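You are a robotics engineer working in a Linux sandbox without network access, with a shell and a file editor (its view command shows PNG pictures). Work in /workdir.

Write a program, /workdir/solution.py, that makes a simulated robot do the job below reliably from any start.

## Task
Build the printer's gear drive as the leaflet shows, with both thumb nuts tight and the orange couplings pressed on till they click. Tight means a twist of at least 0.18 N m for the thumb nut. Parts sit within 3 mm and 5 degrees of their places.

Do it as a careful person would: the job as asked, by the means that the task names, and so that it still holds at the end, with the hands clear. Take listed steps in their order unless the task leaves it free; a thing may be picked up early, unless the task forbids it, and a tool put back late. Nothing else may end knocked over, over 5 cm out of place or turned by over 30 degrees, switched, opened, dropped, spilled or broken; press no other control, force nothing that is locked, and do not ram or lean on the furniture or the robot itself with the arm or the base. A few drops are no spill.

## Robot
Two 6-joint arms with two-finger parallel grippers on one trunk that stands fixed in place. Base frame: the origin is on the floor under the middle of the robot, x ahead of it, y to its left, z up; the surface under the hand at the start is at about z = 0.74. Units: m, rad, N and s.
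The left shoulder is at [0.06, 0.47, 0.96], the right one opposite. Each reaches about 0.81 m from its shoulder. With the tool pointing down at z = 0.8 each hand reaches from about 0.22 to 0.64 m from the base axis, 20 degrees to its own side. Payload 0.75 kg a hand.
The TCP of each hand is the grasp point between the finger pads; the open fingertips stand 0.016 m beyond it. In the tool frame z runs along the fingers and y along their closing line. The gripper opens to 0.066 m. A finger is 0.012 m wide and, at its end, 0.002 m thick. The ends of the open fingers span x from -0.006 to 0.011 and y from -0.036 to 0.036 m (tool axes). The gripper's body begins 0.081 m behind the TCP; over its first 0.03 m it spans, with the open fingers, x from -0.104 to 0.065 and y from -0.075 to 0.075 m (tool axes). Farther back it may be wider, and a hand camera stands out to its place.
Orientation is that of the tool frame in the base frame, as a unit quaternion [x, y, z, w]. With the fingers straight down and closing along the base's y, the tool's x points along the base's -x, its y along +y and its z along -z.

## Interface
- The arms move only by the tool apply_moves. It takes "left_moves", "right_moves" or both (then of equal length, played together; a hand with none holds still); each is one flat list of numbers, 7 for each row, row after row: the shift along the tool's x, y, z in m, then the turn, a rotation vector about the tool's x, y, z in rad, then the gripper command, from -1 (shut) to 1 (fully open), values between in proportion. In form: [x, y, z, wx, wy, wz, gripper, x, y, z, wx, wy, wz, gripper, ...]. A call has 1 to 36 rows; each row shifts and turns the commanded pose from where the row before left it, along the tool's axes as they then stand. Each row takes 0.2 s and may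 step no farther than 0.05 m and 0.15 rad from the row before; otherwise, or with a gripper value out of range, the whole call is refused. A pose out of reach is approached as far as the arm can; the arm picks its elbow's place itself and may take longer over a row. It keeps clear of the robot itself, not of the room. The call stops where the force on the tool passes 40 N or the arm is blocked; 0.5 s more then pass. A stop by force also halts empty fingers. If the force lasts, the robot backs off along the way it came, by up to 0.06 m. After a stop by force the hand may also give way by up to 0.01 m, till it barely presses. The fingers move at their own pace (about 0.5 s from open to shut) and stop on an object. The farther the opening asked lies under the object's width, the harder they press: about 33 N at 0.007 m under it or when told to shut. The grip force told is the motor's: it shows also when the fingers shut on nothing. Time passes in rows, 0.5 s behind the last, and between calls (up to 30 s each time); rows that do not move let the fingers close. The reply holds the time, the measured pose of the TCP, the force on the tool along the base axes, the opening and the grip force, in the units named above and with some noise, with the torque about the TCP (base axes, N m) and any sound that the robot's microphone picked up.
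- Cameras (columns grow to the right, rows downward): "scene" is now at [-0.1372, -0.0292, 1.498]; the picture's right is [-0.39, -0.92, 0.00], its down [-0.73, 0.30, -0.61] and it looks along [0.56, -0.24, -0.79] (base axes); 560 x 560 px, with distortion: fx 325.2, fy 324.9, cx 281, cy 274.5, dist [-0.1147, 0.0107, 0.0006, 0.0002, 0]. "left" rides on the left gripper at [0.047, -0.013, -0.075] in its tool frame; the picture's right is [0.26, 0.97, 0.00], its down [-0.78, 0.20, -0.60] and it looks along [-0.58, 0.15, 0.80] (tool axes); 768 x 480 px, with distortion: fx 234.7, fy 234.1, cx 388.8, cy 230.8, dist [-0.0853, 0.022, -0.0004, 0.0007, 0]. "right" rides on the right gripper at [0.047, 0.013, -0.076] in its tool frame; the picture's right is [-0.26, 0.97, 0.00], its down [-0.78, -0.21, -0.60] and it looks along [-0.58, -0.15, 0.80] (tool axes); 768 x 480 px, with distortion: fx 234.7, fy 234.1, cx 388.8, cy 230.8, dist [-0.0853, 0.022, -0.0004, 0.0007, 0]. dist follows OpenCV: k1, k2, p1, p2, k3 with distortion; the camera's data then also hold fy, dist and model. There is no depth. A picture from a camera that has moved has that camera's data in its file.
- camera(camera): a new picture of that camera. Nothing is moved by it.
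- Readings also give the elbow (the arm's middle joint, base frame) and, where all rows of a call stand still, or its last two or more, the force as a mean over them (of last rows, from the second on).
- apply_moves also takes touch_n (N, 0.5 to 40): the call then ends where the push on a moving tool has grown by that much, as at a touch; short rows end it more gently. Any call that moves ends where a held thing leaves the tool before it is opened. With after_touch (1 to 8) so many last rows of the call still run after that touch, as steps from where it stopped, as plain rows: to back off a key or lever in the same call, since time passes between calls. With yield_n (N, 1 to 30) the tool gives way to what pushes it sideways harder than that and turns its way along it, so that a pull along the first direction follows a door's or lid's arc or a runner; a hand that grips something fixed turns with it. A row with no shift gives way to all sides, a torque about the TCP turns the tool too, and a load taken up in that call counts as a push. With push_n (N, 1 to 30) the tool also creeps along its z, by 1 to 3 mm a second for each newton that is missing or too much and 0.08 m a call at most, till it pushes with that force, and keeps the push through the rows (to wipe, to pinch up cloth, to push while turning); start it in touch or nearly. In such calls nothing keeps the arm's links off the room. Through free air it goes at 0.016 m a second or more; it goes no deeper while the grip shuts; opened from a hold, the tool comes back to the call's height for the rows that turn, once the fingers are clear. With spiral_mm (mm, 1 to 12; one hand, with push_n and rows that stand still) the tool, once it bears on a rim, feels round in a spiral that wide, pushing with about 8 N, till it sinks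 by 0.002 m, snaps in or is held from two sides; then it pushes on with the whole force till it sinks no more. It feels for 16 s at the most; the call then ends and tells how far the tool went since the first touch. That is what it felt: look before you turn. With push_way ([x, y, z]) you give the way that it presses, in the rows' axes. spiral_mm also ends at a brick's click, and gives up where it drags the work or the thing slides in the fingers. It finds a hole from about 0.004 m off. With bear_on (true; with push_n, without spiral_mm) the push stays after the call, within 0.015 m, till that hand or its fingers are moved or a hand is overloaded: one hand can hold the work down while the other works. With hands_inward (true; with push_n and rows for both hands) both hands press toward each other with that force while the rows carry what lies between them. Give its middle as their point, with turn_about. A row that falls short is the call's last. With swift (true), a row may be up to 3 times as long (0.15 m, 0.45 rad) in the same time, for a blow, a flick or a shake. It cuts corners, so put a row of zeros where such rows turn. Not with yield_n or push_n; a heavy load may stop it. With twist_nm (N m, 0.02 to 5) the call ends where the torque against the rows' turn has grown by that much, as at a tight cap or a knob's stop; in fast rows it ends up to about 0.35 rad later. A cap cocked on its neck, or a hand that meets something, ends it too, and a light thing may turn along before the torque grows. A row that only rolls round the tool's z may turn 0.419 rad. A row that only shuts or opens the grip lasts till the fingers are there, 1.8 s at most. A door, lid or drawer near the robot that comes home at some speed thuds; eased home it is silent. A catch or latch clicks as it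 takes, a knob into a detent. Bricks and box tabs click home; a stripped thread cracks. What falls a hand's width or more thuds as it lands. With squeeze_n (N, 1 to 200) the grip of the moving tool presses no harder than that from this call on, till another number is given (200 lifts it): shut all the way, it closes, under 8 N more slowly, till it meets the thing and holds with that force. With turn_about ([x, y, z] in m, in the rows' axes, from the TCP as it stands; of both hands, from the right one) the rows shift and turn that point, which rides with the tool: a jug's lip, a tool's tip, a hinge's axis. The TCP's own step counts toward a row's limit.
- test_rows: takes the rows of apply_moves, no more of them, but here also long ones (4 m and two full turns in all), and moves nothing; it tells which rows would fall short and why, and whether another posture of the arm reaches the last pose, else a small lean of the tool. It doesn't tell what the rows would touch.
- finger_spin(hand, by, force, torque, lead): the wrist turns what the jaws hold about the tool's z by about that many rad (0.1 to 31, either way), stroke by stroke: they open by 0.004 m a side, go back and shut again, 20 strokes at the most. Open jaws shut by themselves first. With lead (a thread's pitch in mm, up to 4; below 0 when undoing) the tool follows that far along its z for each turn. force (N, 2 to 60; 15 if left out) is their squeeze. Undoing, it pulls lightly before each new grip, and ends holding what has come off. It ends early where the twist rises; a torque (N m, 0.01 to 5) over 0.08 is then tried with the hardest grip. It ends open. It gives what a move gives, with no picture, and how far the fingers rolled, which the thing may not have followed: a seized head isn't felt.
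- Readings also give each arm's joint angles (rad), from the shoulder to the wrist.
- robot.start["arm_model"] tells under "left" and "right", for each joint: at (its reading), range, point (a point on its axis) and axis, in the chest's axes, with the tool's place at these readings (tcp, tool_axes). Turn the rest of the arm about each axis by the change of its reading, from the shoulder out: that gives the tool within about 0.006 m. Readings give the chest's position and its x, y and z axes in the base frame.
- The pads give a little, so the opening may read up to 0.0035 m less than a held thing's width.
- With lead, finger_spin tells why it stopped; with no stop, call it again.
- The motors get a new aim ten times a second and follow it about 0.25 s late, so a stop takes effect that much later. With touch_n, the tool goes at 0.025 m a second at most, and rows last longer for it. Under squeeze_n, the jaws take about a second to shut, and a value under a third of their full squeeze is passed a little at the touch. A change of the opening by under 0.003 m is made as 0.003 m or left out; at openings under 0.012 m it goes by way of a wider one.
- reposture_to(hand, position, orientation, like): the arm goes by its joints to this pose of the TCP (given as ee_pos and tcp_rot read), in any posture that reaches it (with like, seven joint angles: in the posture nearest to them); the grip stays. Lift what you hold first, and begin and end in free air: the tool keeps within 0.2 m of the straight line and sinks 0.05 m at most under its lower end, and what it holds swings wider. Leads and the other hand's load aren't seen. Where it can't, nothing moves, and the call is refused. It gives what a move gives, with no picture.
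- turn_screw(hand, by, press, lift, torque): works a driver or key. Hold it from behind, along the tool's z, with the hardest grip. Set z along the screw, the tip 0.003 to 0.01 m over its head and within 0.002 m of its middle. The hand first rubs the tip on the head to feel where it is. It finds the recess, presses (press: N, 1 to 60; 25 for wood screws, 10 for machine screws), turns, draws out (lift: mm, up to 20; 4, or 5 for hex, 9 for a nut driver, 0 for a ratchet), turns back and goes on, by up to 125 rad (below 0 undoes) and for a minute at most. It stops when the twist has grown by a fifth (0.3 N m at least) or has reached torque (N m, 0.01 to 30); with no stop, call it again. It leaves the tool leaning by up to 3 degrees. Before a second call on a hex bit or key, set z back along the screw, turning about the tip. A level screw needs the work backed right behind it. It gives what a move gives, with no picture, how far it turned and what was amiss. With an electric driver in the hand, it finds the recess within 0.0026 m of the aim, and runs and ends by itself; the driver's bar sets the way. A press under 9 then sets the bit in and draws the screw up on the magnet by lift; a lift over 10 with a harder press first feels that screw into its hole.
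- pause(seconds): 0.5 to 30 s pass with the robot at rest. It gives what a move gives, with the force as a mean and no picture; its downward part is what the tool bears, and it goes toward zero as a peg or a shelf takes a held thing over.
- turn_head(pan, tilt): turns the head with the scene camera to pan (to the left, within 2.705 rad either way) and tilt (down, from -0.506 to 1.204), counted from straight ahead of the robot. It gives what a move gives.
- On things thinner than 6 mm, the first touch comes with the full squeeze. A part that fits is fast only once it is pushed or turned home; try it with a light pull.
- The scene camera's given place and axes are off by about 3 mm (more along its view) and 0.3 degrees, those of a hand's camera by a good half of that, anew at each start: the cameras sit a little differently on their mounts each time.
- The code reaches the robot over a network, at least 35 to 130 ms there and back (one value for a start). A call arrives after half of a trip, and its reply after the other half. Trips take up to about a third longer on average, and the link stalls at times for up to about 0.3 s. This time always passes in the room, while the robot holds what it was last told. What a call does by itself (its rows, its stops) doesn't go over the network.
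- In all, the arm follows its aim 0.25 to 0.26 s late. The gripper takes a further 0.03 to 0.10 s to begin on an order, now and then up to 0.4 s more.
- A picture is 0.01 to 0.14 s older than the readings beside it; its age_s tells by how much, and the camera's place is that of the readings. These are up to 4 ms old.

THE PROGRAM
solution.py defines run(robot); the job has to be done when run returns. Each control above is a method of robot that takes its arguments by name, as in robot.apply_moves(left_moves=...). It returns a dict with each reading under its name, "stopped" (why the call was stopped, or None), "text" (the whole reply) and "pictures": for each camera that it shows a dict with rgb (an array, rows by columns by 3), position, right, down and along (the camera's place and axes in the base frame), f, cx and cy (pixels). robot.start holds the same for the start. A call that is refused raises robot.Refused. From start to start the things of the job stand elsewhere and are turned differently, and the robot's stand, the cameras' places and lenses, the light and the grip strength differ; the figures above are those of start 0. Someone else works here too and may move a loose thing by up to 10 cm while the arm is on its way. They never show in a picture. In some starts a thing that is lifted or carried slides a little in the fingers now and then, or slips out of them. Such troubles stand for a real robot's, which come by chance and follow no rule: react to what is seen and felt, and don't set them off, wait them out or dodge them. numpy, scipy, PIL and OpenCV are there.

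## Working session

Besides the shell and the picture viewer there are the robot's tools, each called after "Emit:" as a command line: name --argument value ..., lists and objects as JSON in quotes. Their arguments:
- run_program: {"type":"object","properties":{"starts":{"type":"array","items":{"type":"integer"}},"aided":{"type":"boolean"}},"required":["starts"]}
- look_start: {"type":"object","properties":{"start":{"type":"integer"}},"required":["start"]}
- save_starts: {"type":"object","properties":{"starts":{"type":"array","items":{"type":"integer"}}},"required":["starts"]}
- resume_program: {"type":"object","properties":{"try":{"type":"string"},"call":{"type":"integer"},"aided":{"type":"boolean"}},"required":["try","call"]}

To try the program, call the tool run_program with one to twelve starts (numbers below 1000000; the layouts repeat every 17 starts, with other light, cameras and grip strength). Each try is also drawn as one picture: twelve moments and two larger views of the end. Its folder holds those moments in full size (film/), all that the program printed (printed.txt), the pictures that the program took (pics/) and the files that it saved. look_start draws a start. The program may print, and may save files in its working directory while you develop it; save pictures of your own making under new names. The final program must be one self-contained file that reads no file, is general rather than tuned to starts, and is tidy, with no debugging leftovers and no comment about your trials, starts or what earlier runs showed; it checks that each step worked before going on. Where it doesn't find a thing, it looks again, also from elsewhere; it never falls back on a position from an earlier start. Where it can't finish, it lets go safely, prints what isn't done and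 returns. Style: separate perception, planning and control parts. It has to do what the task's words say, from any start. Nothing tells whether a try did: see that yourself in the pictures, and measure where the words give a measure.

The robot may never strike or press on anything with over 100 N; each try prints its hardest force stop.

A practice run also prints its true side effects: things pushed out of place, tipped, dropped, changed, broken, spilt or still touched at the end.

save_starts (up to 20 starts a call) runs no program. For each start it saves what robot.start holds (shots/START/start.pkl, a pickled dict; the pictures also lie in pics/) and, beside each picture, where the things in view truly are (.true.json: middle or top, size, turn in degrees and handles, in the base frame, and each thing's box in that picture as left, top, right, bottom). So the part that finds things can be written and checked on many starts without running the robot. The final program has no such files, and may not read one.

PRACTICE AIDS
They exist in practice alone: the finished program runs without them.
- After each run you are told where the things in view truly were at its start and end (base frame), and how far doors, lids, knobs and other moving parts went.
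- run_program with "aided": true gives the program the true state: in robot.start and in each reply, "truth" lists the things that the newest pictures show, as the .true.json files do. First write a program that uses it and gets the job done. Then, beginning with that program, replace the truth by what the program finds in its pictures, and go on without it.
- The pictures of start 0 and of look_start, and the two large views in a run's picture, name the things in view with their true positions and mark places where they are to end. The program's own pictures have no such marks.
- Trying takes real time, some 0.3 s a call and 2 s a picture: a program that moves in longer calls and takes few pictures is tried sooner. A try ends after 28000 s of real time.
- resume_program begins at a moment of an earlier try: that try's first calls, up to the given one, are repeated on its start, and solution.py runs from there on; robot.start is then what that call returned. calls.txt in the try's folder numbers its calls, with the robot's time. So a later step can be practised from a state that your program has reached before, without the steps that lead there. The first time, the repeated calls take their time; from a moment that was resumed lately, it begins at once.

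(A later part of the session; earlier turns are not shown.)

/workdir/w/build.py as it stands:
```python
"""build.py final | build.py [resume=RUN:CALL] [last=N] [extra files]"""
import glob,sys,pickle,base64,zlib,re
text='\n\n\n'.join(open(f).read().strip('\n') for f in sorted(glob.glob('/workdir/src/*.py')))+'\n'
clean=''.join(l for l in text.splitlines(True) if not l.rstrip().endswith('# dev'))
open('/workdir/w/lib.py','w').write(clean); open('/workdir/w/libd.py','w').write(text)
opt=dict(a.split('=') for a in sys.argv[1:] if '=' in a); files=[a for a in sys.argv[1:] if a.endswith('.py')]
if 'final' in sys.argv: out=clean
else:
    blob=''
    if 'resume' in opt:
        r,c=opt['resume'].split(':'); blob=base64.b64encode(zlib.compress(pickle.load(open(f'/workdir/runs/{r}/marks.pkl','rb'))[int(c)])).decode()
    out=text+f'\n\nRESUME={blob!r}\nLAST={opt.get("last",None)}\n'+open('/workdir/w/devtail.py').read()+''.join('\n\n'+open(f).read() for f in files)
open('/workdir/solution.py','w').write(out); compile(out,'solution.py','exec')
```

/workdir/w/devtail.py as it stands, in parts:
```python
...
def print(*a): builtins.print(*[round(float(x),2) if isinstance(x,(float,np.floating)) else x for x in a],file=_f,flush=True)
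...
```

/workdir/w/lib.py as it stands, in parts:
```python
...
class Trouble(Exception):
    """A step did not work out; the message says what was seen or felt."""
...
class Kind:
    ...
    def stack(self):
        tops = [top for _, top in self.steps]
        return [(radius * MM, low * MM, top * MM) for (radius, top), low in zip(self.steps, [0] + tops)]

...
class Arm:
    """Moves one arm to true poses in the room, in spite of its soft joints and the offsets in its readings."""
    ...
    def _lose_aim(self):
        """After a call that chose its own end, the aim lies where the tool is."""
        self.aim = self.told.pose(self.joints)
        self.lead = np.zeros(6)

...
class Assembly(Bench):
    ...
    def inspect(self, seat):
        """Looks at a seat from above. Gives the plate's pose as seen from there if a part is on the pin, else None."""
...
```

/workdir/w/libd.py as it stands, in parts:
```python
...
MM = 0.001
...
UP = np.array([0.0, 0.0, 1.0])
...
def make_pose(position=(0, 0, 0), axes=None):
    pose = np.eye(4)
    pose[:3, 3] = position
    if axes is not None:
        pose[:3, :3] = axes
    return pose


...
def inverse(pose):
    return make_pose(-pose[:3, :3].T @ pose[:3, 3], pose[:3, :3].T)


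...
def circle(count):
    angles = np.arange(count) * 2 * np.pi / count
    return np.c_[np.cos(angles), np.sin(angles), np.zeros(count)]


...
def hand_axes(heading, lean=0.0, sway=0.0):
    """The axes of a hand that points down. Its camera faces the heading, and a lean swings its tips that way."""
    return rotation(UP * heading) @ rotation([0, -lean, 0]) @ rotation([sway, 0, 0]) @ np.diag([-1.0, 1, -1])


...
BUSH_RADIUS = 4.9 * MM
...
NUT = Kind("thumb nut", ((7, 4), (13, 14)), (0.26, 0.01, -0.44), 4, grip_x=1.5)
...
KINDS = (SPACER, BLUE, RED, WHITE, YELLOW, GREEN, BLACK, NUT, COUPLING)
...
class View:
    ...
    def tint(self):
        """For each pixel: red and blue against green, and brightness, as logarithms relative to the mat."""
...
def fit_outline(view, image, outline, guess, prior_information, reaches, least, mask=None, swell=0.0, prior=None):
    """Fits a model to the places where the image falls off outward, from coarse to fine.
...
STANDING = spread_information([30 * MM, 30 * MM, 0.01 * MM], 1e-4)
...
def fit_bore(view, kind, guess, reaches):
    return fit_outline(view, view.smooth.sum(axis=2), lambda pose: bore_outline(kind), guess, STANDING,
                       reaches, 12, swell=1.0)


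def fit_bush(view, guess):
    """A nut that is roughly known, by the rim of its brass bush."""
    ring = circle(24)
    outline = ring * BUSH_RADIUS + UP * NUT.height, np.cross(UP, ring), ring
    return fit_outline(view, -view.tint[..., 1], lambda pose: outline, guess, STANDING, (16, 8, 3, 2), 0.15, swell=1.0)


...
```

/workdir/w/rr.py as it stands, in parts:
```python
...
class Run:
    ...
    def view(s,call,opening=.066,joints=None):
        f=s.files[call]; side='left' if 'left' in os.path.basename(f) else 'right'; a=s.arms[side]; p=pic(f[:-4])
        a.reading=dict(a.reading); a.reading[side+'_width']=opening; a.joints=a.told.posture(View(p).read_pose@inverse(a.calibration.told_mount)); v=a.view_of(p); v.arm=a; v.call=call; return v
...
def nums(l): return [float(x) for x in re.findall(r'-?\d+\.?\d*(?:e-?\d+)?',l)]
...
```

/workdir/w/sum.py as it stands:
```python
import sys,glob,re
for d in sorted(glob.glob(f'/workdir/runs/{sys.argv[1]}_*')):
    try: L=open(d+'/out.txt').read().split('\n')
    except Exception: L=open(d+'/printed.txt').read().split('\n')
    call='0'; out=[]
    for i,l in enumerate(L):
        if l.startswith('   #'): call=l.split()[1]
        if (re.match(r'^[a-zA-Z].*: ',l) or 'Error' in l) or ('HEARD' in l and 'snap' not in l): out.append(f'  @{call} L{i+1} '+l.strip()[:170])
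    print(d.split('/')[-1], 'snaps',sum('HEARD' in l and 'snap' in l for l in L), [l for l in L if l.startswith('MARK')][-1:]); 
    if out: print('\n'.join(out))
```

Emit:
run_program --starts '[506,509,510,312]' --aided true

```text
start 506: the program ran to its end; ended at 378 s after 291 calls; force stops 0; side effects: none; picture: runs/031_start506/film.png
truly, at the start (base frame, m): drive plate middle [0.499, -0.271, 0.778], turned 90.0 degrees; white double gear middle [0.299, 0.098, 0.753], turned -46.0 degrees; black drum gear middle [0.39, -0.59, 0.749], turned 161.0 degrees; yellow idler gear middle [0.411, 0.186, 0.749], turned -158.0 degrees; tall blue gear middle [0.38, -0.311, 0.753], turned -34.0 degrees; red double gear middle [0.276, -0.391, 0.753], turned 149.0 degrees; green fuser gear middle [0.377, -0.115, 0.749], turned 112.0 degrees; yellow idler gear middle [0.505, -0.479, 0.749], turned -144.0 degrees; gear cover middle [0.257, -0.197, 0.745], turned -85.0 degrees; brass spacer middle [0.348, 0.194, 0.755], turned -17.0 degrees; brass spacer middle [0.323, -0.318, 0.755], turned 53.0 degrees; thumb nut middle [0.375, -0.251, 0.747], turned 124.0 degrees; drive coupling middle [0.364, 0.035, 0.749], turned 178.0 degrees; thumb nut middle [0.471, -0.536, 0.747], turned -164.0 degrees; drive coupling middle [0.474, -0.588, 0.749], turned -10.0 degrees; leaflet middle [0.727, -0.2, 0.873], turned -88.0 degrees
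truly, at the end (base frame, m): drive plate middle [0.499, -0.271, 0.778], turned 90.0 degrees; white double gear middle [0.374, -0.03, 0.753], turned -51.0 degrees; black drum gear middle [0.437, -0.511, 0.749], turned -177.0 degrees; yellow idler gear middle [0.308, 0.143, 0.749], turned -176.0 degrees; tall blue gear middle [0.379, -0.313, 0.753], turned -33.0 degrees; red double gear middle [0.277, -0.393, 0.753], turned 149.0 degrees; green fuser gear middle [0.384, -0.118, 0.749], turned 113.0 degrees; yellow idler gear middle [0.505, -0.481, 0.749], turned -145.0 degrees; gear cover middle [0.257, -0.197, 0.745], turned -85.0 degrees; brass spacer middle [0.415, -0.053, 0.755], turned -50.0 degrees; brass spacer middle [0.401, -0.334, 0.755], turned 47.0 degrees; thumb nut middle [0.376, -0.251, 0.747], turned 124.0 degrees; drive coupling middle [0.466, -0.097, 0.749], turned 153.0 degrees; thumb nut middle [0.59, -0.171, 0.747], turned -131.0 degrees; drive coupling middle [0.567, -0.464, 0.749], turned -172.0 degrees; leaflet middle [0.727, -0.2, 0.873], turned -88.0 degrees

start 509: the program ran to its end; ended at 425 s after 349 calls; force stops 0; side effects: none; picture: runs/031_start509/film.png
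truly, at the start (base frame, m): drive plate middle [0.522, -0.229, 0.778], turned -61.0 degrees; white double gear middle [0.438, 0.142, 0.753], turned -145.0 degrees; black drum gear middle [0.604, -0.485, 0.749], turned 81.0 degrees; yellow idler gear middle [0.467, -0.005, 0.749], turned -146.0 degrees; tall blue gear middle [0.525, -0.573, 0.753], turned -50.0 degrees; red double gear middle [0.525, -0.454, 0.753], turned -10.0 degrees; green fuser gear middle [0.544, -0.009, 0.749], turned 28.0 degrees; yellow idler gear middle [0.437, -0.606, 0.749], turned -143.0 degrees; gear cover middle [0.328, -0.172, 0.745], turned -81.0 degrees; brass spacer middle [0.535, 0.045, 0.755], turned 2.0 degrees; brass spacer middle [0.528, -0.395, 0.755], turned -143.0 degrees; thumb nut middle [0.403, 0.03, 0.747], turned 100.0 degrees; drive coupling middle [0.291, 0.217, 0.749], turned 67.0 degrees; thumb nut middle [0.423, -0.471, 0.747], turned 102.0 degrees; drive coupling middle [0.331, -0.36, 0.749], turned -98.0 degrees
truly, at the end (base frame, m): drive plate middle [0.522, -0.229, 0.778], turned -61.0 degrees; white double gear middle [0.347, 0.001, 0.753], turned -165.0 degrees; black drum gear middle [0.66, -0.383, 0.749], turned 141.0 degrees; yellow idler gear middle [0.423, -0.038, 0.749], turned -149.0 degrees; tall blue gear middle [0.653, -0.772, 0.753], turned 128.0 degrees; red double gear middle [0.527, -0.469, 0.753], turned -11.0 degrees; green fuser gear middle [0.44, -0.049, 0.759], turned 27.0 degrees; yellow idler gear middle [0.432, -0.613, 0.749], turned -143.0 degrees; gear cover middle [0.328, -0.172, 0.745], turned -81.0 degrees; brass spacer middle [0.451, -0.082, 0.746], turned 52.0 degrees; brass spacer middle [0.528, -0.395, 0.755],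 turned -143.0 degrees; thumb nut middle [0.473, -0.125, 0.747], turned -48.0 degrees; drive coupling middle [0.385, -0.022, 0.749], turned 42.0 degrees; thumb nut middle [0.552, -0.108, 0.747], turned 135.0 degrees; drive coupling middle [0.365, -0.364, 0.75], turned -95.0 degrees; leaflet middle [0.799, -0.171, 0.873], turned -97.0 degrees

start 510: the program ran to its end; ended at 440 s after 349 calls; force stops 0; side effects: none; picture: runs/031_start510/film.png
truly, at the start (base frame, m): drive plate middle [0.464, -0.285, 0.778], turned -78.0 degrees; white double gear middle [0.297, 0.155, 0.753], turned -144.0 degrees; black drum gear middle [0.294, -0.563, 0.749], turned 157.0 degrees; yellow idler gear middle [0.449, 0.1, 0.749], turned 86.0 degrees; tall blue gear middle [0.392, -0.651, 0.753], turned 91.0 degrees; red double gear middle [0.586, -0.49, 0.753], turned 102.0 degrees; green fuser gear middle [0.501, -0.059, 0.749], turned -156.0 degrees; yellow idler gear middle [0.462, -0.459, 0.749], turned 85.0 degrees; gear cover middle [0.325, -0.264, 0.745], turned -87.0 degrees; brass spacer middle [0.49, 0.092, 0.755], turned 125.0 degrees; brass spacer middle [0.329, -0.068, 0.755], turned 129.0 degrees; thumb nut middle [0.339, 0.086, 0.747], turned -6.0 degrees; drive coupling middle [0.416, -0.111, 0.749], turned 46.0 degrees; thumb nut middle [0.244, -0.285, 0.747], turned 0.0 degrees; drive coupling middle [0.269, -0.625, 0.749], turned -152.0 degrees
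truly, at the end (base frame, m): drive plate middle [0.464, -0.285, 0.778], turned -78.0 degrees; white double gear middle [0.421, -0.138, 0.769], turned -36.0 degrees; black drum gear middle [0.289, -0.57, 0.749], turned 155.0 degrees; yellow idler gear middle [0.461, -0.108, 0.751], turned -113.0 degrees; tall blue gear middle [0.481, -0.377, 0.787], turned 98.0 degrees; red double gear middle [0.578, -0.488, 0.753], turned 102.0 degrees; green fuser gear middle [0.506, -0.078, 0.751], turned 102.0 degrees; yellow idler gear middle [0.502, -0.318, 0.784], turned -141.0 degrees; gear cover middle [0.325, -0.264, 0.745], turned -87.0 degrees; brass spacer middle [0.493, -0.287, 0.789], turned 69.0 degrees; brass spacer middle [0.345, -0.085, 0.755], turned 126.0 degrees; thumb nut middle [0.487, -0.251, 0.781], turned -46.0 degrees; drive coupling middle [0.382, -0.348, 0.75], turned -110.0 degrees; thumb nut middle [0.38, -0.233, 0.747], turned -168.0 degrees; leaflet middle [0.735, -0.213, 0.873], turned -91.0 degrees

start 312: the program ran to its end; ended at 402 s after 329 calls; force stops 0; side effects: none; picture: runs/031_start312/film.png
truly, at the start (base frame, m): drive plate middle [0.515, -0.285, 0.778], turned 96.0 degrees; white double gear middle [0.419, 0.18, 0.753], turned -140.0 degrees; black drum gear middle [0.391, -0.344, 0.749], turned -46.0 degrees; yellow idler gear middle [0.384, 0.264, 0.749], turned 138.0 degrees; tall blue gear middle [0.466, -0.011, 0.753], turned 73.0 degrees; red double gear middle [0.36, -0.522, 0.753], turned -53.0 degrees; green fuser gear middle [0.342, 0.054, 0.749], turned -165.0 degrees; yellow idler gear middle [0.407, -0.045, 0.749], turned 38.0 degrees; gear cover middle [0.277, -0.12, 0.745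], turned -94.0 degrees; brass spacer middle [0.504, 0.028, 0.755], turned 166.0 degrees; brass spacer middle [0.396, -0.267, 0.755], turned 92.0 degrees; thumb nut middle [0.546, -0.114, 0.747], turned -167.0 degrees; drive coupling middle [0.522, 0.213, 0.749], turned 129.0 degrees; thumb nut middle [0.269, -0.319, 0.747], turned 76.0 degrees; drive coupling middle [0.264, -0.387, 0.749], turned 14.0 degrees; leaflet middle [0.724, -0.096, 0.873], turned -88.0 degrees
truly, at the end (base frame, m): drive plate middle [0.515, -0.285, 0.778], turned 96.0 degrees; white double gear middle [0.268, 0.05, 0.753], turned -155.0 degrees; black drum gear middle [0.358, -0.355, 0.749], turned -48.0 degrees; yellow idler gear middle [0.383, -0.043, 0.749], turned 105.0 degrees; tall blue gear middle [0.462, -0.086, 0.753], turned 66.0 degrees; red double gear middle [0.491, -0.329, 0.787], turned -26.0 degrees; green fuser gear middle [0.386, -0.011, 0.753], turned -174.0 degrees; yellow idler gear middle [0.462, -0.133, 0.749], turned 39.0 degrees; gear cover middle [0.277, -0.12, 0.745], turned -94.0 degrees; brass spacer middle [0.42, -0.07, 0.746], turned -119.0 degrees; brass spacer middle [0.426, -0.311, 0.746], turned 79.0 degrees; thumb nut middle [0.463, -0.029, 0.747], turned 179.0 degrees; drive coupling middle [0.355, 0.029, 0.749], turned -45.0 degrees; thumb nut middle [0.392, -0.329, 0.747], turned 62.0 degrees; drive coupling middle [0.44, -0.339, 0.749], turned 10.0 degrees; leaflet middle [0.724, -0.096, 0.873], turned -88.0 degrees
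```

```bash
cd /workdir; for r in runs/031_*; do echo $r; grep -E "^DROP|^KIND|layout" $r/out.txt | paste -sd' ' | sed 's/KIND/\n/g' | cut -c1-120| paste -sd'|'; done; cd w; cat > t8.py <<'E'
from rr import *
ims=[]
for n in sys.argv[1:]:
    r=Run(n); i=r.lines.index('SURVEY'); cs=[int(l.split()[1]) for l in r.lines[i:] if l.startswith('   #')]
    ims+=[cv2.imread(r.files[c]) for c in (cs[5],cs[-2])]
cv2.imwrite('a.png',np.vstack([np.hstack(ims[i:i+2]) for i in range(0,len(ims),2)]))
E
python3 t8.py 031_start506 031_start509 031_start510 031_start312
```

```text
runs/031_start312
layout [ 514.2  -285.52] 96.42 cover (array([ 276., -120.]), np.float64(-93.0)) 13 parts, least weight 0.73 mat [ 0.19 -| spacer at the pinion's end DROP at 5 of 9 | spacer at the other end DROP at 4 of 10 | blue gear DROP at 1 of 9 | red gear DROP at 10 of 14 | white gear DROP at 1 of 20 | middle yellow gear DROP at 6 of 13 | outer yellow gear DROP at 5 of 13 | thumb nut at the pinion's end DROP at 5 of 13 | coupling of the black gear DROP at 9 of 13 layout [ 514.43 -285.56] 96.34 cover (array([ 276., -120.]), np.float64(-93.
runs/031_start506
layout [ 498.54 -272.19] 89.73 cover (array([ 252., -196.]), np.float64(-84.0)) 13 parts, least weight 0.65 mat [ 0.19 -| spacer at the pinion's end DROP at 4 of 9 | spacer at the other end DROP at 6 of 12 | blue gear DROP at 2 of 7 | red gear DROP at 1 of 11 | white gear DROP at 7 of 19 | middle yellow gear DROP at 0 of 13 | green gear DROP at 2 of 10 | black gear DROP at 7 of 16 | thumb nut at the pinion's end DROP at 1 of 11 | thumb nut at the other end DROP at 14 of 17 | coupling of the black gear DROP at 8 of 16 | coupling of the green gear DROP at 7 of 17 layout [ 498.53 -272.43] 89.67 cover (array([ 256., -200.]), np.float64(-84.
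runs/031_start509
layout [ 520.94 -229.24] -60.96 cover (array([ 324., -172.]), np.float64(-81.0)) 13 parts, least weight 0.7 mat [ 0.24 -| spacer at the pinion's end DROP at 2 of 12 | spacer at the other end DROP at 3 of 13 | blue gear DROP at 14 of 19 | red gear DROP at 2 of 12 | white gear DROP at 2 of 11 | middle yellow gear DROP at 3 of 20 | outer yellow gear DROP at 3 of 14 | black gear DROP at 10 of 17 | thumb nut at the pinion's end DROP at 13 of 16 | thumb nut at the other end DROP at 5 of 16 | coupling of the black gear DROP at 2 of 11 | coupling of the green gear DROP at 7 of 19 layout [ 521.29 -229.51] -61.0 cover (array([ 328., -172.]), np.float64(-81.
runs/031_start510
layout [ 463.94 -284.83] -77.82 cover (array([ 324., -264.]), np.float64(-87.0)) 13 parts, least weight 0.39 mat [ 0.19 | spacer at the pinion's end DROP at 3 of 8 | spacer at the other end DROP at 12 of 17 | blue gear DROP at 15 of 19 | red gear DROP at 2 of 9 | white gear DROP at 10 of 13 | middle yellow gear DROP at 21 of 24 | outer yellow gear DROP at 10 of 18 | green gear DROP at 7 of 15 | black gear DROP at 3 of 19 | thumb nut at the pinion's end DROP at 24 of 34 | thumb nut at the other end DROP at 13 of 20 | coupling of the black gear DROP at 10 of 13 | coupling of the green gear DROP at 4 of 15 layout [ 464.1  -284.66] -77.86 cover (array([ 324., -264.]), np.float64(-87
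```

View /workdir/w/a.png

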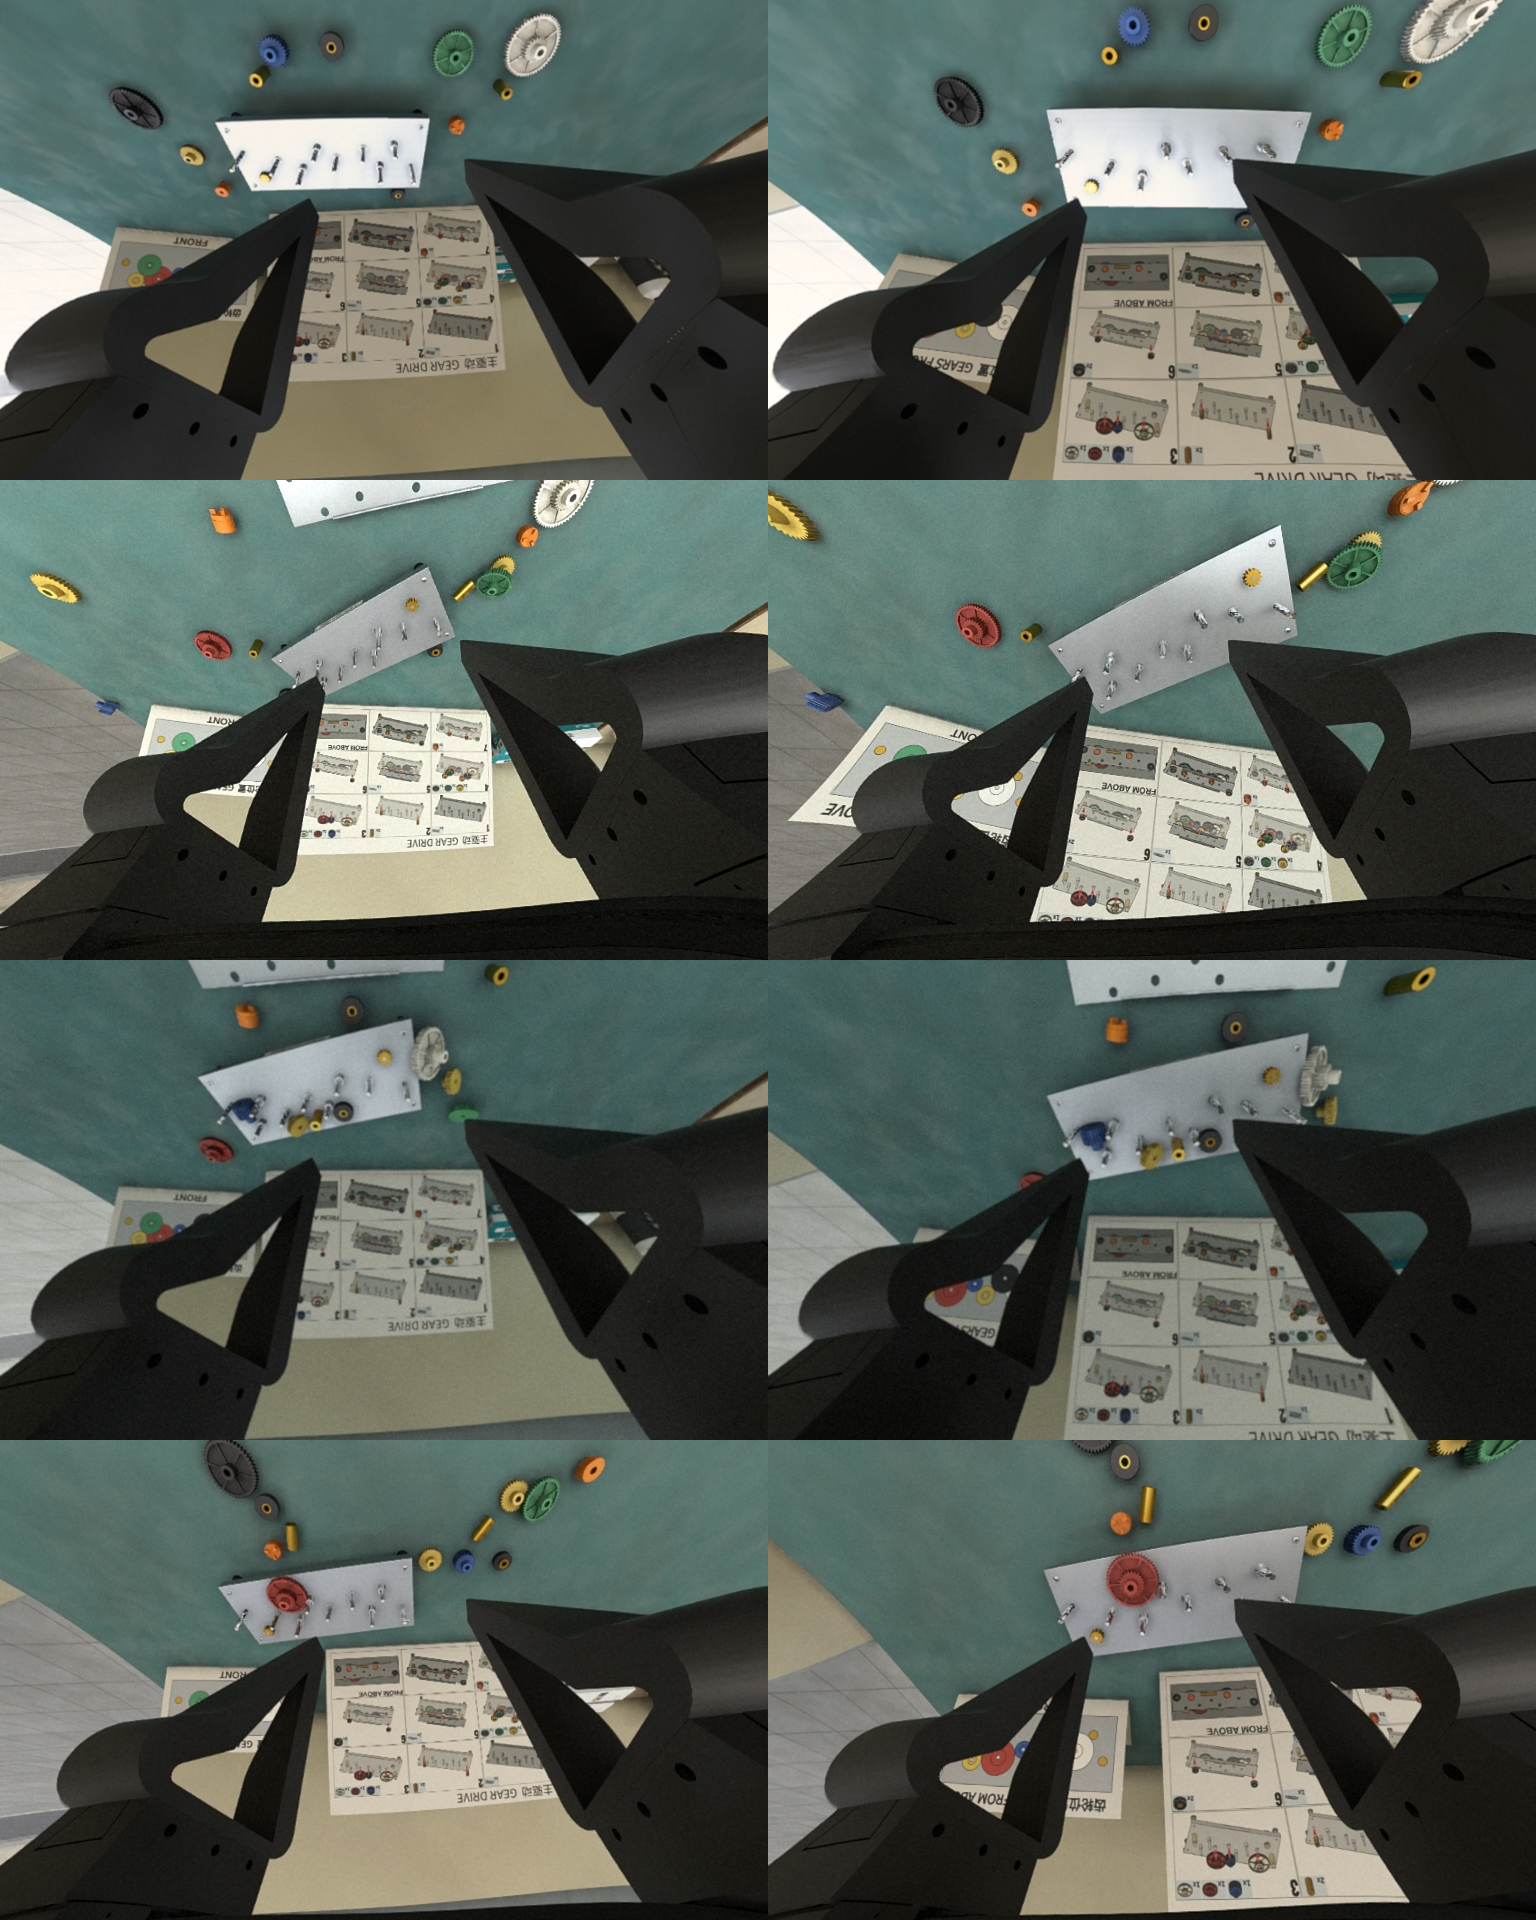

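```bash
cd /workdir; cat > w/x_fault.py <<'E'
import random
_send0=Arm._send; _rnd=random.Random(); _state=dict(next=None)
def _send(self,aims,**o):
    if _state['next'] is None:
        _rnd.seed(SEED+int(abs(self.robot.start['right_ee_pos'][0])*1e5)); _state['next']=_calls[0]+_rnd.randrange(55,150)
    r=_send0(self,aims,**o)
    import inspect
    st=[f.function for f in inspect.stack(0)]
    if 'survey' in st or 'withdraw' in st: _state['next']+=2
    elif _calls[0]>_state['next']:
        _state['next']=_calls[0]+_rnd.randrange(10,150); self._lose_aim()
        raise Trouble('INJECTED in '+'<'.join(st[1:st.index('attempt')] if 'attempt' in st else st[1:4]))
    return r
Arm._send=_send
SEED=1
E
python3 w/build.py w/x_fault.py
```

```text
(no output)
```

Emit:
run_program --starts '[508,502,503,505,506,510]' --aided true

```text
start 508: the program ran to its end; ended at 1332 s after 1088 calls; force stops 0; side effects: none; picture: runs/032_start508/film.png
truly, at the start (base frame, m): drive plate middle [0.5, -0.13, 0.778], turned -90.0 degrees; white double gear middle [0.371, 0.082, 0.753], turned 176.0 degrees; black drum gear middle [0.379, -0.41, 0.749], turned 40.0 degrees; yellow idler gear middle [0.489, 0.192, 0.749], turned -142.0 degrees; tall blue gear middle [0.302, -0.339, 0.753], turned 143.0 degrees; red double gear middle [0.323, -0.543, 0.753], turned 163.0 degrees; green fuser gear middle [0.609, -0.081, 0.749], turned 68.0 degrees; yellow idler gear middle [0.442, -0.294, 0.749], turned -7.0 degrees; gear cover middle [0.341, -0.135, 0.745], turned -80.0 degrees; brass spacer middle [0.364, 0.298, 0.755], turned -12.0 degrees; brass spacer middle [0.58, -0.419, 0.755], turned 50.0 degrees; thumb nut middle [0.553, 0.082,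 0.747], turned 32.0 degrees; drive coupling middle [0.403, 0.165, 0.749], turned 102.0 degrees; thumb nut middle [0.556, -0.503, 0.747], turned -70.0 degrees; drive coupling middle [0.533, -0.306, 0.749], turned 78.0 degrees
truly, at the end (base frame, m): drive plate middle [0.472, -0.231, 0.778], turned -93.0 degrees; white double gear middle [0.476, -0.16, 0.789], turned 135.0 degrees; black drum gear middle [0.462, -0.193, 0.794], turned 73.0 degrees; green fuser gear middle [0.458, -0.299, 0.794], turned 37.0 degrees; gear cover middle [0.472, -0.231, 0.809], turned -93.0 degrees; brass spacer middle [0.453, -0.343, 0.789], turned 41.0 degrees; brass spacer middle [0.491, -0.118, 0.789], turned 62.0 degrees; thumb nut middle [0.553, 0.082, 0.747], turned 32.0 degrees; drive coupling middle [0.403, 0.165, 0.749], turned 102.0 degrees; thumb nut middle [0.565, -0.504, 0.747], turned -72.0 degrees; drive coupling middle [0.623, -0.307, 0.749], turned 84.0 degrees; gear chart middle [0.731, -0.537, 0.816], turned -87.0 degrees

start 502: the program ran to its end; ended at 1122 s after 901 calls; force stops 0; side effects: none; picture: runs/032_start502/film.png
truly, at the start (base frame, m): drive plate middle [0.414, -0.101, 0.778], turned -87.0 degrees; white double gear middle [0.314, 0.209, 0.753], turned 132.0 degrees; black drum gear middle [0.275, -0.465, 0.749], turned 0.0 degrees; yellow idler gear middle [0.514, 0.045, 0.749], turned 37.0 degrees; tall blue gear middle [0.507, -0.093, 0.753], turned 157.0 degrees; red double gear middle [0.259, -0.331, 0.753], turned 3.0 degrees; green fuser gear middle [0.411, 0.118, 0.749], turned 75.0 degrees; yellow idler gear middle [0.431, -0.343, 0.749], turned -157.0 degrees; gear cover middle [0.243,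 -0.146, 0.745], turned -83.0 degrees; brass spacer middle [0.326, 0.044, 0.755], turned 119.0 degrees; brass spacer middle [0.313, -0.393, 0.755], turned -162.0 degrees; drive coupling middle [0.329, 0.306, 0.749], turned 107.0 degrees; thumb nut middle [0.376, -0.296, 0.747], turned 180.0 degrees; drive coupling middle [0.41, -0.448, 0.749], turned 93.0 degrees; leaflet middle [0.679, -0.084, 0.873], turned -89.0 degrees
truly, at the end (base frame, m): drive plate middle [0.364, -0.137, 0.778], turned -94.0 degrees; white double gear middle [0.369, -0.067, 0.789], turned -131.0 degrees; black drum gear middle [0.355, -0.099, 0.794], turned 44.0 degrees; yellow idler gear middle [0.378, -0.226, 0.794], turned -90.0 degrees; tall blue gear middle [0.365, -0.148, 0.789], turned 158.0 degrees; red double gear middle [0.375, -0.185, 0.789], turned 12.0 degrees; green fuser gear middle [0.348, -0.205, 0.794], turned 118.0 degrees; yellow idler gear middle [0.382, -0.126, 0.794], turned -131.0 degrees; gear cover middle [0.243, -0.146, 0.745], turned -83.0 degrees; brass spacer middle [0.386, -0.026, 0.789], turned 112.0 degrees; brass spacer middle [0.342, -0.249, 0.789], turned -143.0 degrees; drive coupling middle [0.329, 0.306, 0.749], turned 107.0 degrees; thumb nut middle [0.376, -0.296, 0.747], turned 180.0 degrees; drive coupling middle [0.41, -0.448, 0.749], turned 93.0 degrees; gear chart middle [0.662, -0.497, 0.816], turned -97.0 degrees

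start 503: the program ran to its end; ended at 1811 s after 1414 calls; force stops 0; side effects: none; picture: runs/032_start503/film.png
truly, at the start (base frame, m): drive plate middle [0.557, -0.222, 0.778], turned -101.0 degrees; white double gear middle [0.481, 0.014, 0.753], turned 159.0 degrees; black drum gear middle [0.453, -0.443, 0.749], turned -44.0 degrees; yellow idler gear middle [0.333, 0.128, 0.749], turned 70.0 degrees; tall blue gear middle [0.314, -0.562, 0.753], turned 71.0 degrees; red double gear middle [0.575, -0.49, 0.753], turned 88.0 degrees; green fuser gear middle [0.337, -0.031, 0.749], turned 132.0 degrees; yellow idler gear middle [0.597, -0.585, 0.749], turned 142.0 degrees; gear cover middle [0.375, -0.222, 0.745], turned 96.0 degrees; brass spacer middle [0.508, -0.054, 0.755], turned 166.0 degrees; brass spacer middle [0.387, -0.555, 0.755], turned -71.0 degrees; thumb nut middle [0.425, 0.085, 0.747], turned 86.0 degrees; drive coupling middle [0.543, -0.009, 0.749], turned 176.0 degrees; thumb nut middle [0.322, -0.393, 0.747], turned -138.0 degrees; drive coupling middle [0.287, -0.48, 0.749], turned -146.0 degrees; leaflet middle [0.769, -0.175, 0.873], turned -90.0 degrees
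truly, at the end (base frame, m): drive plate middle [0.514, -0.329, 0.778], turned -101.0 degrees; white double gear middle [0.528, -0.26, 0.789], turned 140.0 degrees; black drum gear middle [0.51, -0.29, 0.794], turned -12.0 degrees; green fuser gear middle [0.49, -0.395, 0.794], turned 69.0 degrees; gear cover middle [0.514, -0.33, 0.809], turned -101.0 degrees; brass spacer middle [0.479, -0.437, 0.789], turned 123.0 degrees; thumb nut middle [0.479, -0.437, 0.813], turned -19.0 degrees; drive coupling middle [0.49, -0.395, 0.816], turned 120.0 degrees; thumb nut middle [0.549, -0.221, 0.813], turned 173.0 degrees; drive coupling middle [0.51, -0.29, 0.815], turned -156.0 degrees; gear chart middle [0.756, -0.571, 0.816], turned -102.0 degrees

start 505: the program ran to its end; ended at 2123 s after 1697 calls; force stops 0; side effects: none; picture: runs/032_start505/film.png
truly, at the start (base frame, m): drive plate middle [0.496, -0.106, 0.778], turned -92.0 degrees; white double gear middle [0.61, 0.16, 0.753], turned 120.0 degrees; black drum gear middle [0.544, -0.352, 0.749], turned -138.0 degrees; yellow idler gear middle [0.348, 0.218, 0.749], turned -104.0 degrees; tall blue gear middle [0.622, -0.305, 0.753], turned 8.0 degrees; red double gear middle [0.456, -0.289, 0.753], turned 103.0 degrees; green fuser gear middle [0.362, 0.114, 0.749], turned -15.0 degrees; yellow idler gear middle [0.444, -0.454, 0.749], turned 77.0 degrees; gear cover middle [0.34, -0.119, 0.745], turned -82.0 degrees; brass spacer middle [0.494, 0.07, 0.755], turned -50.0 degrees; brass spacer middle [0.428, -0.352, 0.755], turned -54.0 degrees; thumb nut middle [0.596, 0.037, 0.747], turned -158.0 degrees; drive coupling middle [0.434, 0.122, 0.749], turned 10.0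 degrees; thumb nut middle [0.412, -0.553, 0.747], turned 169.0 degrees; drive coupling middle [0.337, -0.37, 0.749], turned -157.0 degrees
truly, at the end (base frame, m): drive plate middle [0.465, -0.242, 0.778], turned -92.0 degrees; white double gear middle [0.467, -0.172, 0.789], turned 83.0 degrees; black drum gear middle [0.454, -0.204, 0.794], turned -106.0 degrees; green fuser gear middle [0.451, -0.31, 0.794], turned -73.0 degrees; gear cover middle [0.464, -0.242, 0.809], turned -92.0 degrees; brass spacer middle [0.482, -0.13, 0.789], turned -32.0 degrees; thumb nut middle [0.447, -0.354, 0.813], turned 96.0 degrees; drive coupling middle [0.451, -0.31, 0.816], turned -68.0 degrees; thumb nut middle [0.482, -0.129, 0.813], turned 155.0 degrees; drive coupling middle [0.454, -0.204, 0.816], turned -180.0 degrees; gear chart middle [0.718, -0.588, 0.816], turned -117.0 degrees

start 506: the program ran to its end; ended at 456 s after 313 calls; force stops 0; side effects: none; picture: runs/032_start506/film.png
truly, at the start (base frame, m): drive plate middle [0.499, -0.271, 0.778], turned 90.0 degrees; white double gear middle [0.299, 0.098, 0.753], turned -46.0 degrees; black drum gear middle [0.39, -0.59, 0.749], turned 161.0 degrees; yellow idler gear middle [0.411, 0.186, 0.749], turned -158.0 degrees; tall blue gear middle [0.38, -0.311, 0.753], turned -34.0 degrees; red double gear middle [0.276, -0.391, 0.753], turned 149.0 degrees; green fuser gear middle [0.377, -0.115, 0.749], turned 112.0 degrees; yellow idler gear middle [0.505, -0.479, 0.749], turned -144.0 degrees; gear cover middle [0.257, -0.197, 0.745], turned -85.0 degrees; brass spacer middle [0.348, 0.194, 0.755], turned -17.0 degrees; brass spacer middle [0.323, -0.318, 0.755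], turned 53.0 degrees; thumb nut middle [0.375, -0.251, 0.747], turned 124.0 degrees; drive coupling middle [0.364, 0.035, 0.749], turned 178.0 degrees; thumb nut middle [0.471, -0.536, 0.747], turned -164.0 degrees; drive coupling middle [0.474, -0.588, 0.749], turned -10.0 degrees; leaflet middle [0.727, -0.2, 0.873], turned -88.0 degrees
truly, at the end (base frame, m): drive plate middle [0.499, -0.271, 0.778], turned 90.0 degrees; white double gear middle [0.299, 0.098, 0.753], turned -46.0 degrees; black drum gear middle [0.39, -0.59, 0.749], turned 161.0 degrees; yellow idler gear middle [0.411, 0.186, 0.749], turned -158.0 degrees; tall blue gear middle [0.38, -0.311, 0.753], turned -34.0 degrees; red double gear middle [0.276, -0.391, 0.753], turned 149.0 degrees; green fuser gear middle [0.377, -0.115, 0.749], turned 112.0 degrees; yellow idler gear middle [0.505, -0.479, 0.749], turned -144.0 degrees; gear cover middle [0.257, -0.197, 0.745], turned -85.0 degrees; brass spacer middle [0.512, -0.158, 0.789], turned -64.0 degrees; brass spacer middle [0.485, -0.384, 0.789], turned 49.0 degrees; thumb nut middle [0.375, -0.251, 0.747], turned 124.0 degrees; drive coupling middle [0.364, 0.035, 0.749], turned 178.0 degrees; thumb nut middle [0.471, -0.536, 0.747], turned -164.0 degrees; drive coupling middle [0.474, -0.588, 0.749], turned -10.0 degrees; leaflet middle [0.727, -0.2, 0.873], turned -88.0 degrees

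start 510: the program ran to its end; ended at 468 s after 344 calls; force stops 0; side effects: none; picture: runs/032_start510/film.png
truly, at the start (base frame, m): drive plate middle [0.464, -0.285, 0.778], turned -78.0 degrees; white double gear middle [0.297, 0.155, 0.753], turned -144.0 degrees; black drum gear middle [0.294, -0.563, 0.749], turned 157.0 degrees; yellow idler gear middle [0.449, 0.1, 0.749], turned 86.0 degrees; tall blue gear middle [0.392, -0.651, 0.753], turned 91.0 degrees; red double gear middle [0.586, -0.49, 0.753], turned 102.0 degrees; green fuser gear middle [0.501, -0.059, 0.749], turned -156.0 degrees; yellow idler gear middle [0.462, -0.459, 0.749], turned 85.0 degrees; gear cover middle [0.325, -0.264, 0.745], turned -87.0 degrees; brass spacer middle [0.49, 0.092, 0.755], turned 125.0 degrees; brass spacer middle [0.329, -0.068, 0.755], turned 129.0 degrees; thumb nut middle [0.339, 0.086, 0.747], turned -6.0 degrees; drive coupling middle [0.416, -0.111, 0.749], turned 46.0 degrees; thumb nut middle [0.244, -0.285, 0.747], turned 0.0 degrees; drive coupling middle [0.269, -0.625, 0.749], turned -152.0 degrees
truly, at the end (base frame, m): drive plate middle [0.464, -0.285, 0.778], turned -78.0 degrees; white double gear middle [0.297, 0.155, 0.753], turned -144.0 degrees; black drum gear middle [0.294, -0.563, 0.749], turned 157.0 degrees; yellow idler gear middle [0.449, 0.1, 0.749], turned 86.0 degrees; tall blue gear middle [0.468, -0.296, 0.789], turned -170.0 degrees; red double gear middle [0.586, -0.49, 0.753], turned 102.0 degrees; green fuser gear middle [0.501, -0.059, 0.749], turned -156.0 degrees; yellow idler gear middle [0.462, -0.459, 0.749], turned 85.0 degrees; gear cover middle [0.325, -0.264, 0.745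], turned -87.0 degrees; brass spacer middle [0.475, -0.399, 0.789], turned 58.0 degrees; brass spacer middle [0.453, -0.172, 0.789], turned 113.0 degrees; thumb nut middle [0.339, 0.086, 0.747], turned -6.0 degrees; drive coupling middle [0.416, -0.111, 0.749], turned 46.0 degrees; thumb nut middle [0.244, -0.285, 0.747], turned 0.0 degrees; drive coupling middle [0.269, -0.625, 0.749], turned -152.0 degrees; gear chart middle [0.746, -0.611, 0.816], turned -97.0 degrees
```

```bash
cd /workdir; python3 w/sum.py 032 | cut -c1-190
```

```text
032_start502 snaps 0 ['MARK 901']
  @115 L90 spacer at the other end: INJECTED in move<pick_up<fetch<set_on_pin
  @211 L159 blue gear: INJECTED in move<set_on_pin
  @345 L243 white gear: INJECTED in move<travel<pick_up<fetch<set_on_pin
  @409 L284 white gear: INJECTED in move<set_on_pin
  @585 L398 green gear: INJECTED in move<put_down<bring_near<fetch<set_on_pin
  @704 L474 black gear: INJECTED in set_opening<let_go<set_on_pin
  @764 L498 black gear: no black gear is in sight
  @798 L521 black gear: no black gear is in sight
  @832 L544 black gear: no black gear is in sight
  @866 L567 black gear: no black gear is in sight
  @900 L590 black gear: no black gear is in sight
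  @900 L592 Stopped: black gear failed 6 times. Not done: black gear; cover; left thumb nut; right thumb nut; coupling of the black gear; coupling of the green gear.
032_start503 snaps 2 ['MARK 1414']
  @176 L120 spacer at the other end: INJECTED in move<close_on<pick_up<bring_near<fetch<set_on_pin
  @336 L235 white gear: INJECTED in move<put_down<bring_near<fetch<set_on_pin
  @422 L285 white gear: INJECTED in move<travel<inspect<confirm<set_on_pin
  @569 L385 green gear: INJECTED in move<lower<lower<engage<set_on_pin
  @659 L441 black gear: INJECTED in move<pick_up<fetch<set_on_pin
  @710 L467 black gear: INJECTED in move<settle<close_on<pick_up<fetch<set_on_pin
  @861 L588 left thumb nut: INJECTED in nudge<regrip_nut<screw_on<screw_on_next
  @1051 L724 right thumb nut: INJECTED in set_opening<regrip_nut<screw_on<screw_on_next
  @1153 L792 coupling of the black gear: INJECTED in move<lower<lower<feel_length<engage<press_on
  @1285 L869 coupling of the green gear: INJECTED in move<feel_length<engage<press_on
  @1336 L895 coupling of the green gear: INJECTED in move<close_on<pick_up<fetch<press_on
032_start505 snaps 2 ['MARK 1697']
  @166 L100 bringing the plate within reach: INJECTED in set_opening<close_on<drag_plate<place_plate
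  @258 L169 spacer at the other end: INJECTED in move<settle<close_on<pick_up<bring_near<fetch<set_on_pin
  @382 L256 red gear: INJECTED in move<engage<set_on_pin
  @527 L357 middle yellow gear: INJECTED in move<set_on_pin
  @694 L454 green gear: INJECTED in move<engage<set_on_pin
  @786 L524 green gear: INJECTED in move<set_on_pin
  @867 L567 green gear: INJECTED in ease<engage<set_on_pin
  @929 L601 green gear: INJECTED in move<lower<lower<engage<set_on_pin
  @1053 L701 cover: INJECTED in push<rub_cover_home<lay_cover<put_on_cover
  @1175 L784 left thumb nut: INJECTED in set_opening<wind_back<screw_on<screw_on_next
  @1293 L861 right thumb nut: INJECTED in move<lower<lower<engage<screw_on<screw_on_next
  @1366 L906 right thumb nut: INJECTED in move<lower<lower<engage<screw_on<screw_on_next
  @1540 L1026 coupling of the black gear: INJECTED in move<lower<lower<engage<press_on
032_start506 snaps 0 ['MARK 313']
  @114 L91 spacer at the other end: INJECTED in set_opening<let_go<set_on_pin
  @176 L115 spacer at the other end: no brass spacer is in sight
  @210 L138 spacer at the other end: no brass spacer is in sight
  @244 L161 spacer at the other end: no brass spacer is in sight
  @278 L184 spacer at the other end: no brass spacer is in sight
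  @312 L207 spacer at the other end: no brass spacer is in sight
  @312 L209 Stopped: spacer at the other end failed 6 times. Not done: spacer at the other end; blue gear; red gear; white gear; middle yellow gear; outer yellow gear; green gear; bl
032_start508 snaps 0 ['MARK 1088']
  @74 L42 bringing the plate within reach: the orange coupling is not where it was seen
  @222 L155 spacer at the other end: INJECTED in move<set_on_pin
  @350 L247 red gear: INJECTED in move<lower<lower<engage<set_on_pin
  @418 L292 red gear: INJECTED in move<travel<inspect<confirm<set_on_pin
  @616 L419 green gear: INJECTED in move<put_down<bring_near<fetch<set_on_pin
  @759 L520 cover: INJECTED in push<rub_cover_home<lay_cover<put_on_cover
  @820 L556 left thumb nut: the thumb nut has slid in the fingers
  @883 L588 left thumb nut: the thumb nut has slid in the fingers
  @942 L620 left thumb nut: the thumb nut has slid in the fingers
  @1005 L652 left thumb nut: the thumb nut has slid in the fingers
  @1005 L654 left thumb nut: INJECTED in move<put_down<free_hands
  @1073 L686 left thumb nut: the thumb nut has slid in the fingers
  @1073 L688 Stopped: left thumb nut failed 6 times. Not done: left thumb nut; right thumb nut; coupling of the black gear; coupling of the green gear.
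032_start510 snaps 0 ['MARK 344']
  @147 L113 blue gear: INJECTED in set_opening<let_go<set_on_pin
  @207 L137 blue gear: no blue gear is in sight
  @241 L160 blue gear: no blue gear is in sight
  @275 L183 blue gear: no blue gear is in sight
  @309 L206 blue gear: no blue gear is in sight
  @343 L229 blue gear: no blue gear is in sight
  @343 L231 Stopped: blue gear failed 6 times. Not done: blue gear; red gear; white gear; middle yellow gear; outer yellow gear; green gear; black gear; cover; left thumb nut; right 
```

```bash
cd /workdir/w; cat > ft2.py <<'E'
from rr import *
import libd, io, contextlib
from multiprocessing import Pool
ring=circle(24); outline = ring * BUSH_RADIUS + UP * NUT.height, np.cross(UP, ring), ring
def one(name):
    out=[]
    with contextlib.redirect_stdout(io.StringIO()):
        r=Run(name); last=None; held=None; n=0
        for l in r.lines:
            if l.startswith('   #'): last=int(l.split()[1])
            if l.startswith(' pick'): kind=[k for k in KINDS if k.name in l][0]; n+=1
            if l.startswith('   held'): held=np.array(nums(l)[-8:-5])*MM
            if (l.startswith('   hold') or l.startswith('   held')) and kind is NUT and last in r.files:
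                v=r.view(last,.0246); M=v.arm.calibration.mount; g=inverse(M)@make_pose(held,hand_axes(0).T)
                a=fit_bore(v,NUT,g,(3,2,2)); b=fit_bush(v,g)
                c=fit_outline(v,-v.tint[...,1],lambda p:outline,g,STANDING,(4,3,2,2),.15,swell=1.0)
                d=fit_outline(v,v.smooth[...,0]-v.smooth[...,2],lambda p:outline,g,STANDING,(4,3,2,2),6,swell=1.0)
                out.append((name,n,last,[(f.support,*(M@f.pose)[:2,3]/MM) for f in(a,b,c,d)]))
    return out
if __name__=='__main__':
    names=[os.path.basename(d) for p in('026','027','030','032') for d in glob.glob(f'/workdir/runs/{p}_*')]
    res=sum(Pool(2).map(one,names),[]); pickle.dump(res,open('ft2.pkl','wb'))
    A=np.array([r[3] for r in res]); print(A.shape); print('support'); print(np.percentile(A[...,0],[0,2,5,25,50],axis=0))
    D=np.array([np.array(b[3])-a[3] for a,b in zip(res,res[1:]) if a[:2]==b[:2]]); print('change'); print(np.percentile(np.linalg.norm(D[...,1:],axis=2),[50,75,90,95,100],axis=0))
    for r in res:
        x=np.array(r[3])
        if np.abs(x[0,1:]-x[3,1:]).max()>.5 or x[3,0]<.7: print(r[:3],x.ravel())
E
python3 ft2.py
```

```text
(170, 4, 3)
support
[[0.   0.5  0.42 1.  ]
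 [0.27 0.54 0.56 1.  ]
 [0.67 0.6  0.6  1.  ]
 [1.   1.   1.   1.  ]
 [1.   1.   1.   1.  ]]
change
[[0.03 0.07 0.07 0.03]
 [0.06 0.11 0.11 0.04]
 [0.48 1.29 1.25 0.08]
 [0.76 1.35 1.28 0.13]
 [2.03 2.02 2.02 2.07]]
('030_start508', 16, 559) [ 0.38  1.52 -1.1   0.96  1.64 -0.45  0.96  1.64 -0.45  1.    1.83 -0.38]
('032_start508', 19, 820) [ 0.25  1.56 -0.87  1.    1.64 -0.34  1.    1.64 -0.34  1.    1.82 -0.29]
('032_start508', 20, 883) [ 0.25  0.64 -0.35  1.    1.59 -0.32  1.    1.59 -0.32  1.    1.78 -0.26]
('032_start508', 21, 942) [ 0.25  1.29 -0.76  1.    1.76 -0.36  1.    1.76 -0.36  1.    1.94 -0.29]
('032_start508', 22, 1005) [ 0.29  0.45  0.29  1.    0.92 -0.33  1.    0.92 -0.33  1.    1.06 -0.26]
```

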